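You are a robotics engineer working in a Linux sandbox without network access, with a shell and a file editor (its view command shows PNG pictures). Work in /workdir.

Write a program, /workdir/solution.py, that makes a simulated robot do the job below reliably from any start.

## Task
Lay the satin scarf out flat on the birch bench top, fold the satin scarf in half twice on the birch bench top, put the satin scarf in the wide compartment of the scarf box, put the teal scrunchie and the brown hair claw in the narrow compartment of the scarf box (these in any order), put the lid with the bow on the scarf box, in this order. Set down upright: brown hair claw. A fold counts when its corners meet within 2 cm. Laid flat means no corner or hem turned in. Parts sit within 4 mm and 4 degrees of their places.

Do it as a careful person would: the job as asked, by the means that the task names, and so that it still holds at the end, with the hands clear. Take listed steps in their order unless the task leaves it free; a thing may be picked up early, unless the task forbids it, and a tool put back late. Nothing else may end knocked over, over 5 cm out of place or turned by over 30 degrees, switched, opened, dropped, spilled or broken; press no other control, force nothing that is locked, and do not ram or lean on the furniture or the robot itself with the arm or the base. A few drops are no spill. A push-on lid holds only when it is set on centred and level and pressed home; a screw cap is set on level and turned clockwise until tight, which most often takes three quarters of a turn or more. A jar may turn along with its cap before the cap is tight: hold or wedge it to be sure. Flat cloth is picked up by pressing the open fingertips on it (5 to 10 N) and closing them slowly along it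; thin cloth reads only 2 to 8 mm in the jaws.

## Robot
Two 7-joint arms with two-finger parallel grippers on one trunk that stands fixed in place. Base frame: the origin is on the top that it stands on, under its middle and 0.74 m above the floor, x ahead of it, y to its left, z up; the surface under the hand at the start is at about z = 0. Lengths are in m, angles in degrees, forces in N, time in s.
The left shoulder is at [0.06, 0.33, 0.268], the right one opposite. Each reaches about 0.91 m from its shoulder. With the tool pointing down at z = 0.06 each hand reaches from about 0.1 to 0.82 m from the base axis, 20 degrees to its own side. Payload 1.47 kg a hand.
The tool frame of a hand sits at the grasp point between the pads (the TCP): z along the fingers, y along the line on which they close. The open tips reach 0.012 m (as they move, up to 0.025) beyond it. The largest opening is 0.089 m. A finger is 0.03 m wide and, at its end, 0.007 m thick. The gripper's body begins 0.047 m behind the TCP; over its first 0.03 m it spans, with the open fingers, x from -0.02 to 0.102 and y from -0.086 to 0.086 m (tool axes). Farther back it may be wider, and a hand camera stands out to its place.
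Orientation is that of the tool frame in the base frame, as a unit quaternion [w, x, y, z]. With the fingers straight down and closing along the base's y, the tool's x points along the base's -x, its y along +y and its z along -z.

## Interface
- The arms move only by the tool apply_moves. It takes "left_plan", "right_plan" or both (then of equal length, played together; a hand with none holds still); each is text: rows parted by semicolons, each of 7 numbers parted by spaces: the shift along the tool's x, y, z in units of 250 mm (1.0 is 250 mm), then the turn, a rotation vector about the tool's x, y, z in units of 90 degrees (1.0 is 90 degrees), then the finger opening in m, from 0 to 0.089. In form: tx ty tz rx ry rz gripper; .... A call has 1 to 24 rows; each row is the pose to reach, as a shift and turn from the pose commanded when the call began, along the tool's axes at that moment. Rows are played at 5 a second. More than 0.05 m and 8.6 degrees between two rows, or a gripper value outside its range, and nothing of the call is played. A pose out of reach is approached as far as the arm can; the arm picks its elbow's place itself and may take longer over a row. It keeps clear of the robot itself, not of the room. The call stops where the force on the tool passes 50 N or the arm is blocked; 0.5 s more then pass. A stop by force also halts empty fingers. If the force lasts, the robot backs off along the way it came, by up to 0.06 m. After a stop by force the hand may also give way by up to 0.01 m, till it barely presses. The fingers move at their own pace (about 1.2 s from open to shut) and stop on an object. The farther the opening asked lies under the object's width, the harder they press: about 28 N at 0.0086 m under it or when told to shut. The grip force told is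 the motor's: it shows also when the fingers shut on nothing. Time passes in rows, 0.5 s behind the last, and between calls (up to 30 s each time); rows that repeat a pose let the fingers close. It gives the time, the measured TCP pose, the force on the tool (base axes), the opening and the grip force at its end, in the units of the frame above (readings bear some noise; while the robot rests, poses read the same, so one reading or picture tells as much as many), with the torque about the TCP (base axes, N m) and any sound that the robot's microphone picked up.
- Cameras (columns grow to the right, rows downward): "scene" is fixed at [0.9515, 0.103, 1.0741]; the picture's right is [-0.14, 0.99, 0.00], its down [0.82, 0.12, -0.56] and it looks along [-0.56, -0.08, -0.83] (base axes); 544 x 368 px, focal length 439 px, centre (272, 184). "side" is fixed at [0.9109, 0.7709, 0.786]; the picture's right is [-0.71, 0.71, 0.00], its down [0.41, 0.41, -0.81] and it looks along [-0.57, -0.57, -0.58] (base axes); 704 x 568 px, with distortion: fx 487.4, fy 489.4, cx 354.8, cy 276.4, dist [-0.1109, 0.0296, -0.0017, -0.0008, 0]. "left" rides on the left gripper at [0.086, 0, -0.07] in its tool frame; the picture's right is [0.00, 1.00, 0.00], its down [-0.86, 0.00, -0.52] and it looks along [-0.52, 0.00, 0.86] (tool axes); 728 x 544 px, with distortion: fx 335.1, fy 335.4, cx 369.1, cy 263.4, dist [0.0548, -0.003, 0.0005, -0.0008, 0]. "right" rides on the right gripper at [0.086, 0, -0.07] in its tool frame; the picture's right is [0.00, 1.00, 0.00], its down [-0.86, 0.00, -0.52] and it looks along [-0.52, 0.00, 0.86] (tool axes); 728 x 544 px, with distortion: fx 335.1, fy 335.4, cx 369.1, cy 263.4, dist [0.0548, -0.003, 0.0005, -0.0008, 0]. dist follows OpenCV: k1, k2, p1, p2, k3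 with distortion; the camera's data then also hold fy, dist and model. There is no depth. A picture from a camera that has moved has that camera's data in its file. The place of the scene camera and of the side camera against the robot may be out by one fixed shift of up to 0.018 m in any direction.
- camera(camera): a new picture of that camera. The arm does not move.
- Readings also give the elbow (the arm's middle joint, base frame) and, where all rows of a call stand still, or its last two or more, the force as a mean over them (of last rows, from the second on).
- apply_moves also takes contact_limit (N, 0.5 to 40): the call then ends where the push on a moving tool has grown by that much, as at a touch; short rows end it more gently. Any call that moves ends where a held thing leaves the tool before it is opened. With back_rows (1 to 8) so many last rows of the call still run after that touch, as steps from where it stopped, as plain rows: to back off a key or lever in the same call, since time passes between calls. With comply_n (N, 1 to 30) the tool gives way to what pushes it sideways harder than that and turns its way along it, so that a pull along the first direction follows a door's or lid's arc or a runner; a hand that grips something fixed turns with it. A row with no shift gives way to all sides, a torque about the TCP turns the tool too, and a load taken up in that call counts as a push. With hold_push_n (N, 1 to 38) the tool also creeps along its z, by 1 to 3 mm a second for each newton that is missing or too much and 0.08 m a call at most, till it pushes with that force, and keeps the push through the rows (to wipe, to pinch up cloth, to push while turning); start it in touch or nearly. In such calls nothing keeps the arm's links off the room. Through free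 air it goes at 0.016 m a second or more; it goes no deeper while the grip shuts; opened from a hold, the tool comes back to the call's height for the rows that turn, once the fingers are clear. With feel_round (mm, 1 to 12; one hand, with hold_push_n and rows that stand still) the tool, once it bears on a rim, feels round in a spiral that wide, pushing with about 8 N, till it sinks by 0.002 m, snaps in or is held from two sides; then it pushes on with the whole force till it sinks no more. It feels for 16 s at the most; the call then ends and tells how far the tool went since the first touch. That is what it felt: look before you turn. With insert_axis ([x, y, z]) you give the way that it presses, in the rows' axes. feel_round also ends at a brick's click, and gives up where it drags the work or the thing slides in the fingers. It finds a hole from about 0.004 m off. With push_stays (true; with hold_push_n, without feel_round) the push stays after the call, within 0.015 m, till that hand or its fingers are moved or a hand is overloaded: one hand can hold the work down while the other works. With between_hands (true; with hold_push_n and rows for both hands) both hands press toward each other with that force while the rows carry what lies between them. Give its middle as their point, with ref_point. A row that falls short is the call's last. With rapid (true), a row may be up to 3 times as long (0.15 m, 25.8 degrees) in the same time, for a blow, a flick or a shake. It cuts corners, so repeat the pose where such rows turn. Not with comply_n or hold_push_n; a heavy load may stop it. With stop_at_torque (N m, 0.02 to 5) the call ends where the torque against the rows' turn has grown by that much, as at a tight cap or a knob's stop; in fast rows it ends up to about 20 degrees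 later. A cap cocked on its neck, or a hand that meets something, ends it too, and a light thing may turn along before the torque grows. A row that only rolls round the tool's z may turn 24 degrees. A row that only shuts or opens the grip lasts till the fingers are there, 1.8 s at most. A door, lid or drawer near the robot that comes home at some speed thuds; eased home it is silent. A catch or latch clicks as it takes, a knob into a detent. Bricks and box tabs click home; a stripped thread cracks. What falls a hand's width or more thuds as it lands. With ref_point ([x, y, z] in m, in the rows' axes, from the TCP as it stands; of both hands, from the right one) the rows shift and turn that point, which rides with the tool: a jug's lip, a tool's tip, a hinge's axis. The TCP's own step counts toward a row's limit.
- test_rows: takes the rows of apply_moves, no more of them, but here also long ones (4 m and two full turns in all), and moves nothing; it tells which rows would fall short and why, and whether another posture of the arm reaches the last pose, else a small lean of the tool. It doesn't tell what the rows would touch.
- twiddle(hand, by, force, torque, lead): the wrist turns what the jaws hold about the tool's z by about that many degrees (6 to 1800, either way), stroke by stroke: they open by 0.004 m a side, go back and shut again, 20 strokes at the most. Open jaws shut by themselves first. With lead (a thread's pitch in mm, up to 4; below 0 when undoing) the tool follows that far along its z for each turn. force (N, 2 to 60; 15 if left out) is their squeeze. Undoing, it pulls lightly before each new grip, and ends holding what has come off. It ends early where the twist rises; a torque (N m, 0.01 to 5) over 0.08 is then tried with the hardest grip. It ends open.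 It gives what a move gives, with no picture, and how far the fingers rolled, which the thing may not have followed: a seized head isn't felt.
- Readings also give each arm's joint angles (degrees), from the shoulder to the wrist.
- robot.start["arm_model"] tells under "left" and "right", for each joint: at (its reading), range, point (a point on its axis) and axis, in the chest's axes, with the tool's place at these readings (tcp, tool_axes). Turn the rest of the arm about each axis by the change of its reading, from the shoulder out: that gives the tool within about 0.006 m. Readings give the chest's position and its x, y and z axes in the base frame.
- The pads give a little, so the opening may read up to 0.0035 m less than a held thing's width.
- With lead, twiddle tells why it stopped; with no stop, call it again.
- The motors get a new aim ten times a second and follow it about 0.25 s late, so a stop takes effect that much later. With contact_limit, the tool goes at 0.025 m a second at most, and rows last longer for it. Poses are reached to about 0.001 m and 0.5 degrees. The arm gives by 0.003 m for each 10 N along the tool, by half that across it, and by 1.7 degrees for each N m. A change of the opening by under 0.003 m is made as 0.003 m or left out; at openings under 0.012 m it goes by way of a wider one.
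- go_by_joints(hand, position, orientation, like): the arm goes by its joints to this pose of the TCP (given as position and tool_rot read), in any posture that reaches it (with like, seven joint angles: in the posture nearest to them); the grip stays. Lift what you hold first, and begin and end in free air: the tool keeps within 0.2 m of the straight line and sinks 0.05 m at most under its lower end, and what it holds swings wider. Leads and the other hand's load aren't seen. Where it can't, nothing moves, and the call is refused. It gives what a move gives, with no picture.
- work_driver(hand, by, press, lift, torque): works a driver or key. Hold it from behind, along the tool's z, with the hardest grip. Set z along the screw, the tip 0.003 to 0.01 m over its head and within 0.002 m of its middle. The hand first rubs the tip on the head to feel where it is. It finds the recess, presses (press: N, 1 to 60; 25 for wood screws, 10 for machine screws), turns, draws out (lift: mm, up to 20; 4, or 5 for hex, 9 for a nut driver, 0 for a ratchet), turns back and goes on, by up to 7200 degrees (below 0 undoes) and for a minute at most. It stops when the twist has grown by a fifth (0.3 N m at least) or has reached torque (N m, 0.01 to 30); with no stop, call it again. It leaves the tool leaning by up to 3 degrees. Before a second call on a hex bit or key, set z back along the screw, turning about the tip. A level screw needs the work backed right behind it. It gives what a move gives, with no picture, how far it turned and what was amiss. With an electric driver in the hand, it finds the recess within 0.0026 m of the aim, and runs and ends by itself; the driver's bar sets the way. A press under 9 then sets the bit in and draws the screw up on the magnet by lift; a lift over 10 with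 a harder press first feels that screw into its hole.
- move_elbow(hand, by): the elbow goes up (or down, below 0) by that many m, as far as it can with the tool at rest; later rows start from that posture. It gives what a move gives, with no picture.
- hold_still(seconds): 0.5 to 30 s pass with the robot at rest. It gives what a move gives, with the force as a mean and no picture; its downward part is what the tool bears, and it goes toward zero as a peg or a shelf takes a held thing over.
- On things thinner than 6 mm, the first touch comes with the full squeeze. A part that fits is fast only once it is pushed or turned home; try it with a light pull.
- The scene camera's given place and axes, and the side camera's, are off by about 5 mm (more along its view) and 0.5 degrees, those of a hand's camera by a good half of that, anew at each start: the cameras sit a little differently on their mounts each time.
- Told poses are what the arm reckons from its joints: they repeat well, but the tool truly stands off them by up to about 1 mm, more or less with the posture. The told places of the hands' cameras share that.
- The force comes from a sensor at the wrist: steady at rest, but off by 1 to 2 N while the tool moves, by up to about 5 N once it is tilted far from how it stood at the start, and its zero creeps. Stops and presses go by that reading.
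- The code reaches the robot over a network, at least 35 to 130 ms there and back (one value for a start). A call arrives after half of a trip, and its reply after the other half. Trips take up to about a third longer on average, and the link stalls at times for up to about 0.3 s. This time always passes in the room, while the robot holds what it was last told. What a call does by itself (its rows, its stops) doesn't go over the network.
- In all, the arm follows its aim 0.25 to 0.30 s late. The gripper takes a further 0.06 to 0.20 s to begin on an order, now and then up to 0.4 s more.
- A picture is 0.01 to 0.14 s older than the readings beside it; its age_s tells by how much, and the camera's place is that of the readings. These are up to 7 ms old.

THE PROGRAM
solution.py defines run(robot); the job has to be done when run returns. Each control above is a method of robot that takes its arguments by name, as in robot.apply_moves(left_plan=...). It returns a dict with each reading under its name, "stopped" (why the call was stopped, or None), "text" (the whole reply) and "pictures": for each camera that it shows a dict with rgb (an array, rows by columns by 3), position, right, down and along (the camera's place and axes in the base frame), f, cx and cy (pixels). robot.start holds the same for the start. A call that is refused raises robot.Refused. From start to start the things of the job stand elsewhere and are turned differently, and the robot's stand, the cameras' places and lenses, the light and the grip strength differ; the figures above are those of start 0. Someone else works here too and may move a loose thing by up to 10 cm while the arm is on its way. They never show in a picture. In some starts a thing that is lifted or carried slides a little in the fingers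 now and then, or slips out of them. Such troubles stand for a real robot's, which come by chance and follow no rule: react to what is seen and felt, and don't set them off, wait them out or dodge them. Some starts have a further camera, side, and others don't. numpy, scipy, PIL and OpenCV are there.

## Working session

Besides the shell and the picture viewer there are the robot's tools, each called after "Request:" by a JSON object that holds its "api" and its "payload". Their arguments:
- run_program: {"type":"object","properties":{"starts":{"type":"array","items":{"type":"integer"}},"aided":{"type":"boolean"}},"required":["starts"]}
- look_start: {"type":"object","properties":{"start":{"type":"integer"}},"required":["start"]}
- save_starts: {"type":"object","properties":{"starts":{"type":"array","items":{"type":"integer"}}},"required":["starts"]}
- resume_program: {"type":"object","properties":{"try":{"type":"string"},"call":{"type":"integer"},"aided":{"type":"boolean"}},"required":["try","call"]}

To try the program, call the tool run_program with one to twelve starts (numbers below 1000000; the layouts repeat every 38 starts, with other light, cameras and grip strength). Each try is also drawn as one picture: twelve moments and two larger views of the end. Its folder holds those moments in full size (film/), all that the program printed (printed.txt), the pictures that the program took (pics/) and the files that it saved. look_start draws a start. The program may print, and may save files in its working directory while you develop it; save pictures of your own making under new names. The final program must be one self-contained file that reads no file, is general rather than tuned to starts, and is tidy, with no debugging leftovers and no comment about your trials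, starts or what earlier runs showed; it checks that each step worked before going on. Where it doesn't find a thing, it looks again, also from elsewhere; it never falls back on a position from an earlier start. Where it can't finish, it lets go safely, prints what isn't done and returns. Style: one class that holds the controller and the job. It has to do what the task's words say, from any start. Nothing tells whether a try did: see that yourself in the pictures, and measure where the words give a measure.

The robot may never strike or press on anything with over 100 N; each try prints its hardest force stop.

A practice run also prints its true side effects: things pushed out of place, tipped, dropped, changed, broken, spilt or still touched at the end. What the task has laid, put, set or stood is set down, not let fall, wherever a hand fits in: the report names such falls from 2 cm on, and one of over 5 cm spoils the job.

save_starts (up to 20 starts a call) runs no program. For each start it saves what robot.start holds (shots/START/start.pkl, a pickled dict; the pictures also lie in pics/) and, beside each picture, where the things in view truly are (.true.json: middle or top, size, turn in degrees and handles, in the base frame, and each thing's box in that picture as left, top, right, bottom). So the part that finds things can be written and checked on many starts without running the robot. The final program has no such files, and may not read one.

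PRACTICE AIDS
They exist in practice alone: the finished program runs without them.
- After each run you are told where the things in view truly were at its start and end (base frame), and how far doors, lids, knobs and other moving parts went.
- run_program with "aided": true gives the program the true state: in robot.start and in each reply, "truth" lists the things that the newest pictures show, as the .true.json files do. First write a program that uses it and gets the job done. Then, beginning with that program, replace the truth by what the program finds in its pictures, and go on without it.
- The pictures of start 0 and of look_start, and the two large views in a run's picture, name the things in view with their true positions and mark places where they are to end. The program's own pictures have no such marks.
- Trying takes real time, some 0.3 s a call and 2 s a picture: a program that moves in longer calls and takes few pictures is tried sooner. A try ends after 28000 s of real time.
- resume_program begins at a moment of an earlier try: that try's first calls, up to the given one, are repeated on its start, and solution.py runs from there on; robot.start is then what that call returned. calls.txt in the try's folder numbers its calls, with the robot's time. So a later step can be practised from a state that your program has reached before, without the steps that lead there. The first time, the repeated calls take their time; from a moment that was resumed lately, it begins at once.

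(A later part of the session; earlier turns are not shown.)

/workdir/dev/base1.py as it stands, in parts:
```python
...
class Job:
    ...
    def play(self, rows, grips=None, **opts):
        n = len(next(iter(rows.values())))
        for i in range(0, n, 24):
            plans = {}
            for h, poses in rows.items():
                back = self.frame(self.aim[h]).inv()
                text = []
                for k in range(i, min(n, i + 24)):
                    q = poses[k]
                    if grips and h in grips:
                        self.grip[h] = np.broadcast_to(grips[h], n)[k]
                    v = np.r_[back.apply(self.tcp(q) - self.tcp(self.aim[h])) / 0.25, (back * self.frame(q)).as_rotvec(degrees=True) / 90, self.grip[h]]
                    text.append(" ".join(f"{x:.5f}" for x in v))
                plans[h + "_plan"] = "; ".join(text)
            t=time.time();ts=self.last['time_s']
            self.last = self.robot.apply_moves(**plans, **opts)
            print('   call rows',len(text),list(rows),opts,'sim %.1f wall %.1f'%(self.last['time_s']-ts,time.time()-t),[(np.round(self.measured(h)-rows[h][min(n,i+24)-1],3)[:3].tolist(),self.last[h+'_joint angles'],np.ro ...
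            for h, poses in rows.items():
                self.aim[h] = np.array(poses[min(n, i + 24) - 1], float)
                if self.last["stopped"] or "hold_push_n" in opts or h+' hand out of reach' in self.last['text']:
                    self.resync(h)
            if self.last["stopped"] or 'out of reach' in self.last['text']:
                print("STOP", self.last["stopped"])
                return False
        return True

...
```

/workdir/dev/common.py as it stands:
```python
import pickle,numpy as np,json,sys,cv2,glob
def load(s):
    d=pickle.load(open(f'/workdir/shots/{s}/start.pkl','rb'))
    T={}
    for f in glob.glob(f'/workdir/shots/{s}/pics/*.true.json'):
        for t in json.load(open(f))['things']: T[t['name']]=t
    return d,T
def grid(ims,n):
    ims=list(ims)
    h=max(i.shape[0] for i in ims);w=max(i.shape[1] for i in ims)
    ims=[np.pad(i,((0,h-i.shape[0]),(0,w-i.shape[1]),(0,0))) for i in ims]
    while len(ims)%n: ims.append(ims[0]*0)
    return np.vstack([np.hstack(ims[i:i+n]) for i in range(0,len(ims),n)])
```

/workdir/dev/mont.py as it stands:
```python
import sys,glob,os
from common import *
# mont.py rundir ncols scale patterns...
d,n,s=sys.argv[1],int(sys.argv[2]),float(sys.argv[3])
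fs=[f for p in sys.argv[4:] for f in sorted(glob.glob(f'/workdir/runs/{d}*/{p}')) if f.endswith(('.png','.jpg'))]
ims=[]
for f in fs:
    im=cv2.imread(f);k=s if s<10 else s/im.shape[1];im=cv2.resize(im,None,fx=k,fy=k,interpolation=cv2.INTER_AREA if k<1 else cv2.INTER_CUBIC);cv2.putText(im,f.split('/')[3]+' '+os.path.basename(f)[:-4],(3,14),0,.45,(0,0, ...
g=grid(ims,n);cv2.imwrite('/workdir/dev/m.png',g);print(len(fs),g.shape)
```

View /workdir/dev/m.png

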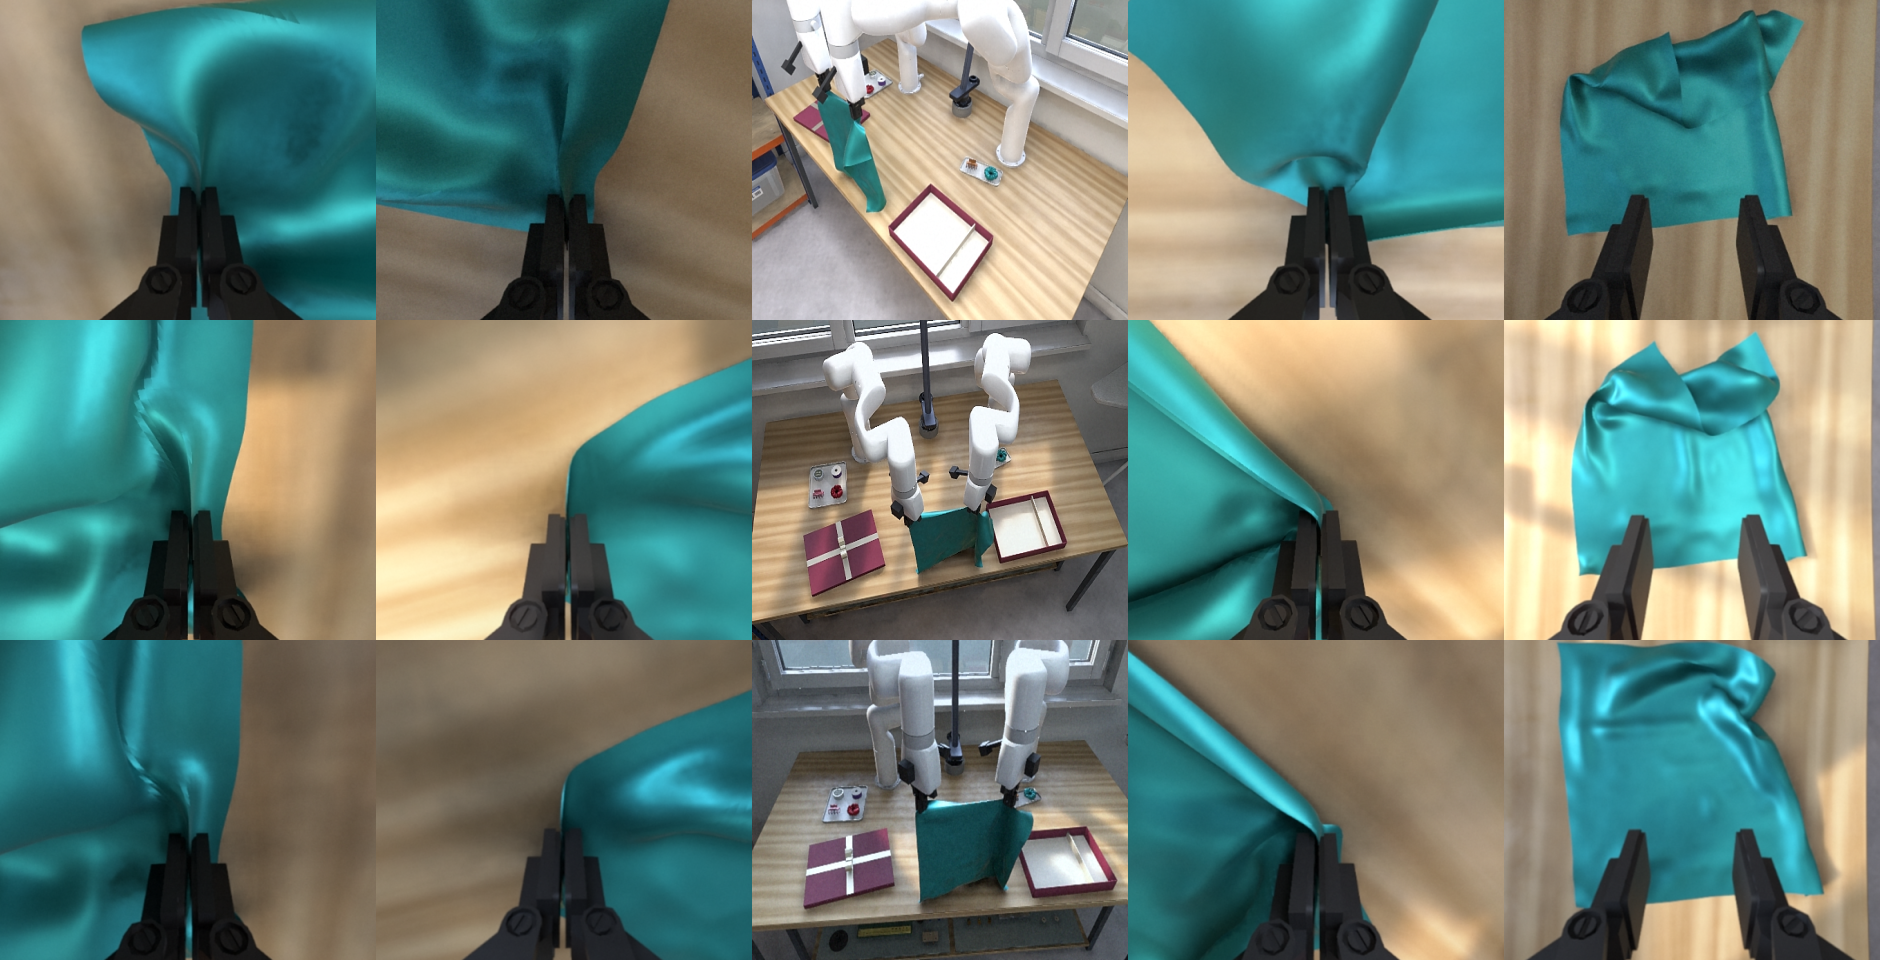

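```bash
cd /workdir; for s in 247 323 437; do grep -h 'call rows' runs/005_start$s/log.txt | head -8| sed "s/'//g; s/   call rows//" | cut -c1-250; done; python3 dev/mont.py '005_start[24]*7' 2 1 'pics/00[6-9]_right*' 
```

```text
 11 [right, left] {rapid: True} sim 2.8 wall 3.4 [([0.0, -0.0, -0.0], [13.8, -32.0, 20.2, 146.8, 46.2, 54.6, -82.1], [0.3, 47.2, 71.65]), ([-0.0, 0.001, -0.0], [-3.4, -36.4, 2.7, 149.4, 1.9, 67.1, -32.1], [0.3, 67.2, 329.4])] {}
 6 [left, right] {rapid: True} sim 2.0 wall 2.3 [([-0.001, 0.001, -0.0], [-6.3, -45.3, 73.4, 152.5, 53.2, 58.1, 108.0], [0.26, 38.35, 148.02]), ([-0.0, -0.001, 0.0], [5.6, -49.9, 53.9, 167.6, 46.5, 57.9, -4.4], [0.19, 43.36, -30.28])] {}
 3 [left, right] {} sim 1.6 wall 2.3 [([-0.001, 0.001, 0.0], [-18.9, -38.2, 93.1, 153.6, 62.8, 44.2, 103.1], [0.25, 22.4, 147.33]), ([-0.0, -0.0, 0.0], [15.7, -20.0, 47.0, 172.3, 34.7, 25.9, 6.9], [0.17, 22.05, -29.68])] {}
 9 [left, right] {hold_push_n: 7} sim 17.8 wall 103.2 [([0.0, -0.0, -0.002], [-19.7, -37.8, 94.1, 153.6, 63.4, 43.0, 102.8], [0.25, 21.41, 147.34]), ([0.001, 0.001, -0.002], [15.7, -18.7, 47.0, 172.3, 34.3, 24.2, 6.8], [0.17, 20.71, -29.48])] {}
 11 [right, left] {rapid: True} sim 2.8 wall 3.3 [([0.0, -0.0, -0.0], [29.2, -30.2, 7.3, 147.6, 38.3, 49.6, -76.0], [0.3, 47.25, 71.36]), ([0.0, -0.0, -0.0], [-5.2, -36.5, 4.6, 149.4, 2.8, 67.0, -32.9], [0.3, 66.95, 329.93])] {}
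 6 [left, right] {rapid: True} sim 2.1 wall 2.3 [([-0.001, 0.0, -0.001], [-5.8, -48.8, 71.2, 155.3, 54.9, 60.4, 102.5], [0.24, 38.62, 143.71]), ([-0.001, -0.0, -0.0], [30.4, -34.6, 21.1, 169.9, 17.3, 44.1, -82.7], [0.19, 42.64, 70.31])] {}
 3 [left, right] {} sim 1.2 wall 2.3 [([-0.001, 0.0, -0.0], [-17.2, -41.0, 90.3, 156.3, 65.2, 46.3, 97.6], [0.23, 22.1, 143.16]), ([-0.0, -0.0, -0.0], [29.0, -15.7, 24.3, 172.8, 17.4, 22.6, -81.9], [0.17, 21.77, 70.66])] {}
 9 [left, right] {hold_push_n: 7} sim 3.8 wall 25.0 [([-0.0, -0.001, -0.002], [-17.5, -41.0, 91.1, 156.3, 65.8, 45.6, 97.8], [0.23, 21.44, 144.55]), ([0.002, 0.001, -0.002], [28.9, -14.9, 24.5, 173.0, 17.2, 21.0, -81.7], [0.17, 20.35, 70.52])] {}
 20 [left, right] {} sim 4.9 wall 41.7 [([-0.001, -0.01, -0.004], [-118.8, -37.0, 117.1, 65.9, 33.4, 94.4, 95.6], [0.6, 88.03, 112.62]), ([-0.002, 0.012, -0.004], [9.7, 17.7, 8.9, 77.4, -2.3, 85.1, -72.2], [0.58, 84.97, 73.91])] {}
 16 [left, right] {} sim 3.6 wall 26.1 [([0.033, 0.001, 0.017], [-48.9, -15.9, 93.1, 150.3, 30.5, 32.7, 107.5], [0.28, 28.6, 129.62]), ([0.033, -0.001, 0.018], [15.3, -8.2, 14.7, 160.5, 3.4, 27.8, -63.1], [0.24, 27.8, 60.14])] {}
 11 [right, left] {rapid: True} sim 2.9 wall 4.1 [([-0.0, -0.0, -0.0], [37.1, -30.1, 0.2, 148.1, 34.1, 47.5, -72.9], [0.3, 47.4, 71.57]), ([-0.001, -0.0, 0.0], [15.3, -37.7, -13.0, 149.3, -8.7, 67.8, -22.0], [0.3, 67.18, 330.05])] {}
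 6 [left, right] {rapid: True} sim 2.2 wall 2.3 [([-0.001, -0.0, 0.0], [54.3, -16.9, 10.1, 158.4, 4.5, 38.3, -38.1], [0.25, 38.2, -34.58]), ([-0.0, 0.0, -0.0], [45.1, -32.4, 6.5, 169.9, 4.8, 42.5, -114.8], [0.19, 42.48, 111.09])] {}
 3 [left, right] {} sim 1.3 wall 4.2 [([-0.0, -0.0, 0.0], [52.7, -2.7, 11.3, 160.5, 1.4, 22.1, -35.8], [0.24, 22.21, -34.82]), ([-0.0, -0.0, -0.0], [44.7, -14.5, 7.2, 172.8, 4.5, 21.9, -114.2], [0.18, 21.96, 111.24])] {}
 9 [left, right] {hold_push_n: 7} sim 13.5 wall 86.2 [([0.0, -0.001, -0.002], [52.4, -2.0, 11.4, 160.3, 1.2, 21.5, -35.9], [0.24, 21.43, -35.16]), ([0.0, 0.001, -0.002], [44.9, -13.8, 7.1, 173.1, 4.6, 20.4, -114.2], [0.17, 20.45, 111.04])] {}
 20 [left, right] {} sim 5.2 wall 29.5 [([-0.001, -0.002, -0.004], [33.9, 26.0, -13.6, 65.7, 5.9, 89.0, -113.7], [0.6, 88.78, -110.42]), ([0.001, 0.001, -0.004], [24.4, 19.1, -9.4, 75.5, 3.3, 86.0, -119.7], [0.58, 85.93, 117.8])] {}
 16 [left, right] {} sim 4.0 wall 29.2 [([0.002, -0.001, -0.001], [50.0, 1.5, -4.2, 154.7, 0.1, 23.5, -89.4], [0.27, 23.48, -89.01]), ([0.002, 0.0, -0.0], [33.2, -7.1, 1.5, 164.6, 0.9, 22.4, -100.9], [0.22, 22.37, 100.33])] {}
 1 [left, right] {} sim 2.5 wall 10.0 [([0.003, -0.002, -0.0], [49.9, 1.5, -4.2, 154.5, 0.3, 23.6, -89.6], [0.27, 23.7, -89.32]), ([0.004, 0.001, -0.0], [33.2, -6.9, 1.4, 164.3, 1.0, 22.5, -101.0], [0.22, 22.59, 100.48])] {}
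 3 [left, right] {} sim 1.3 wall 4.9 [([-0.001, 0.001, -0.003], [49.3, -11.5, -3.6, 153.0, -1.2, 38.5, -88.3], [0.28, 38.52, -89.2]), ([-0.001, -0.001, -0.002], [33.4, -22.7, 1.6, 162.5, 0.7, 40.3, -100.4], [0.23, 40.31, 99.74])] {}
2 (544, 1456, 3)
```

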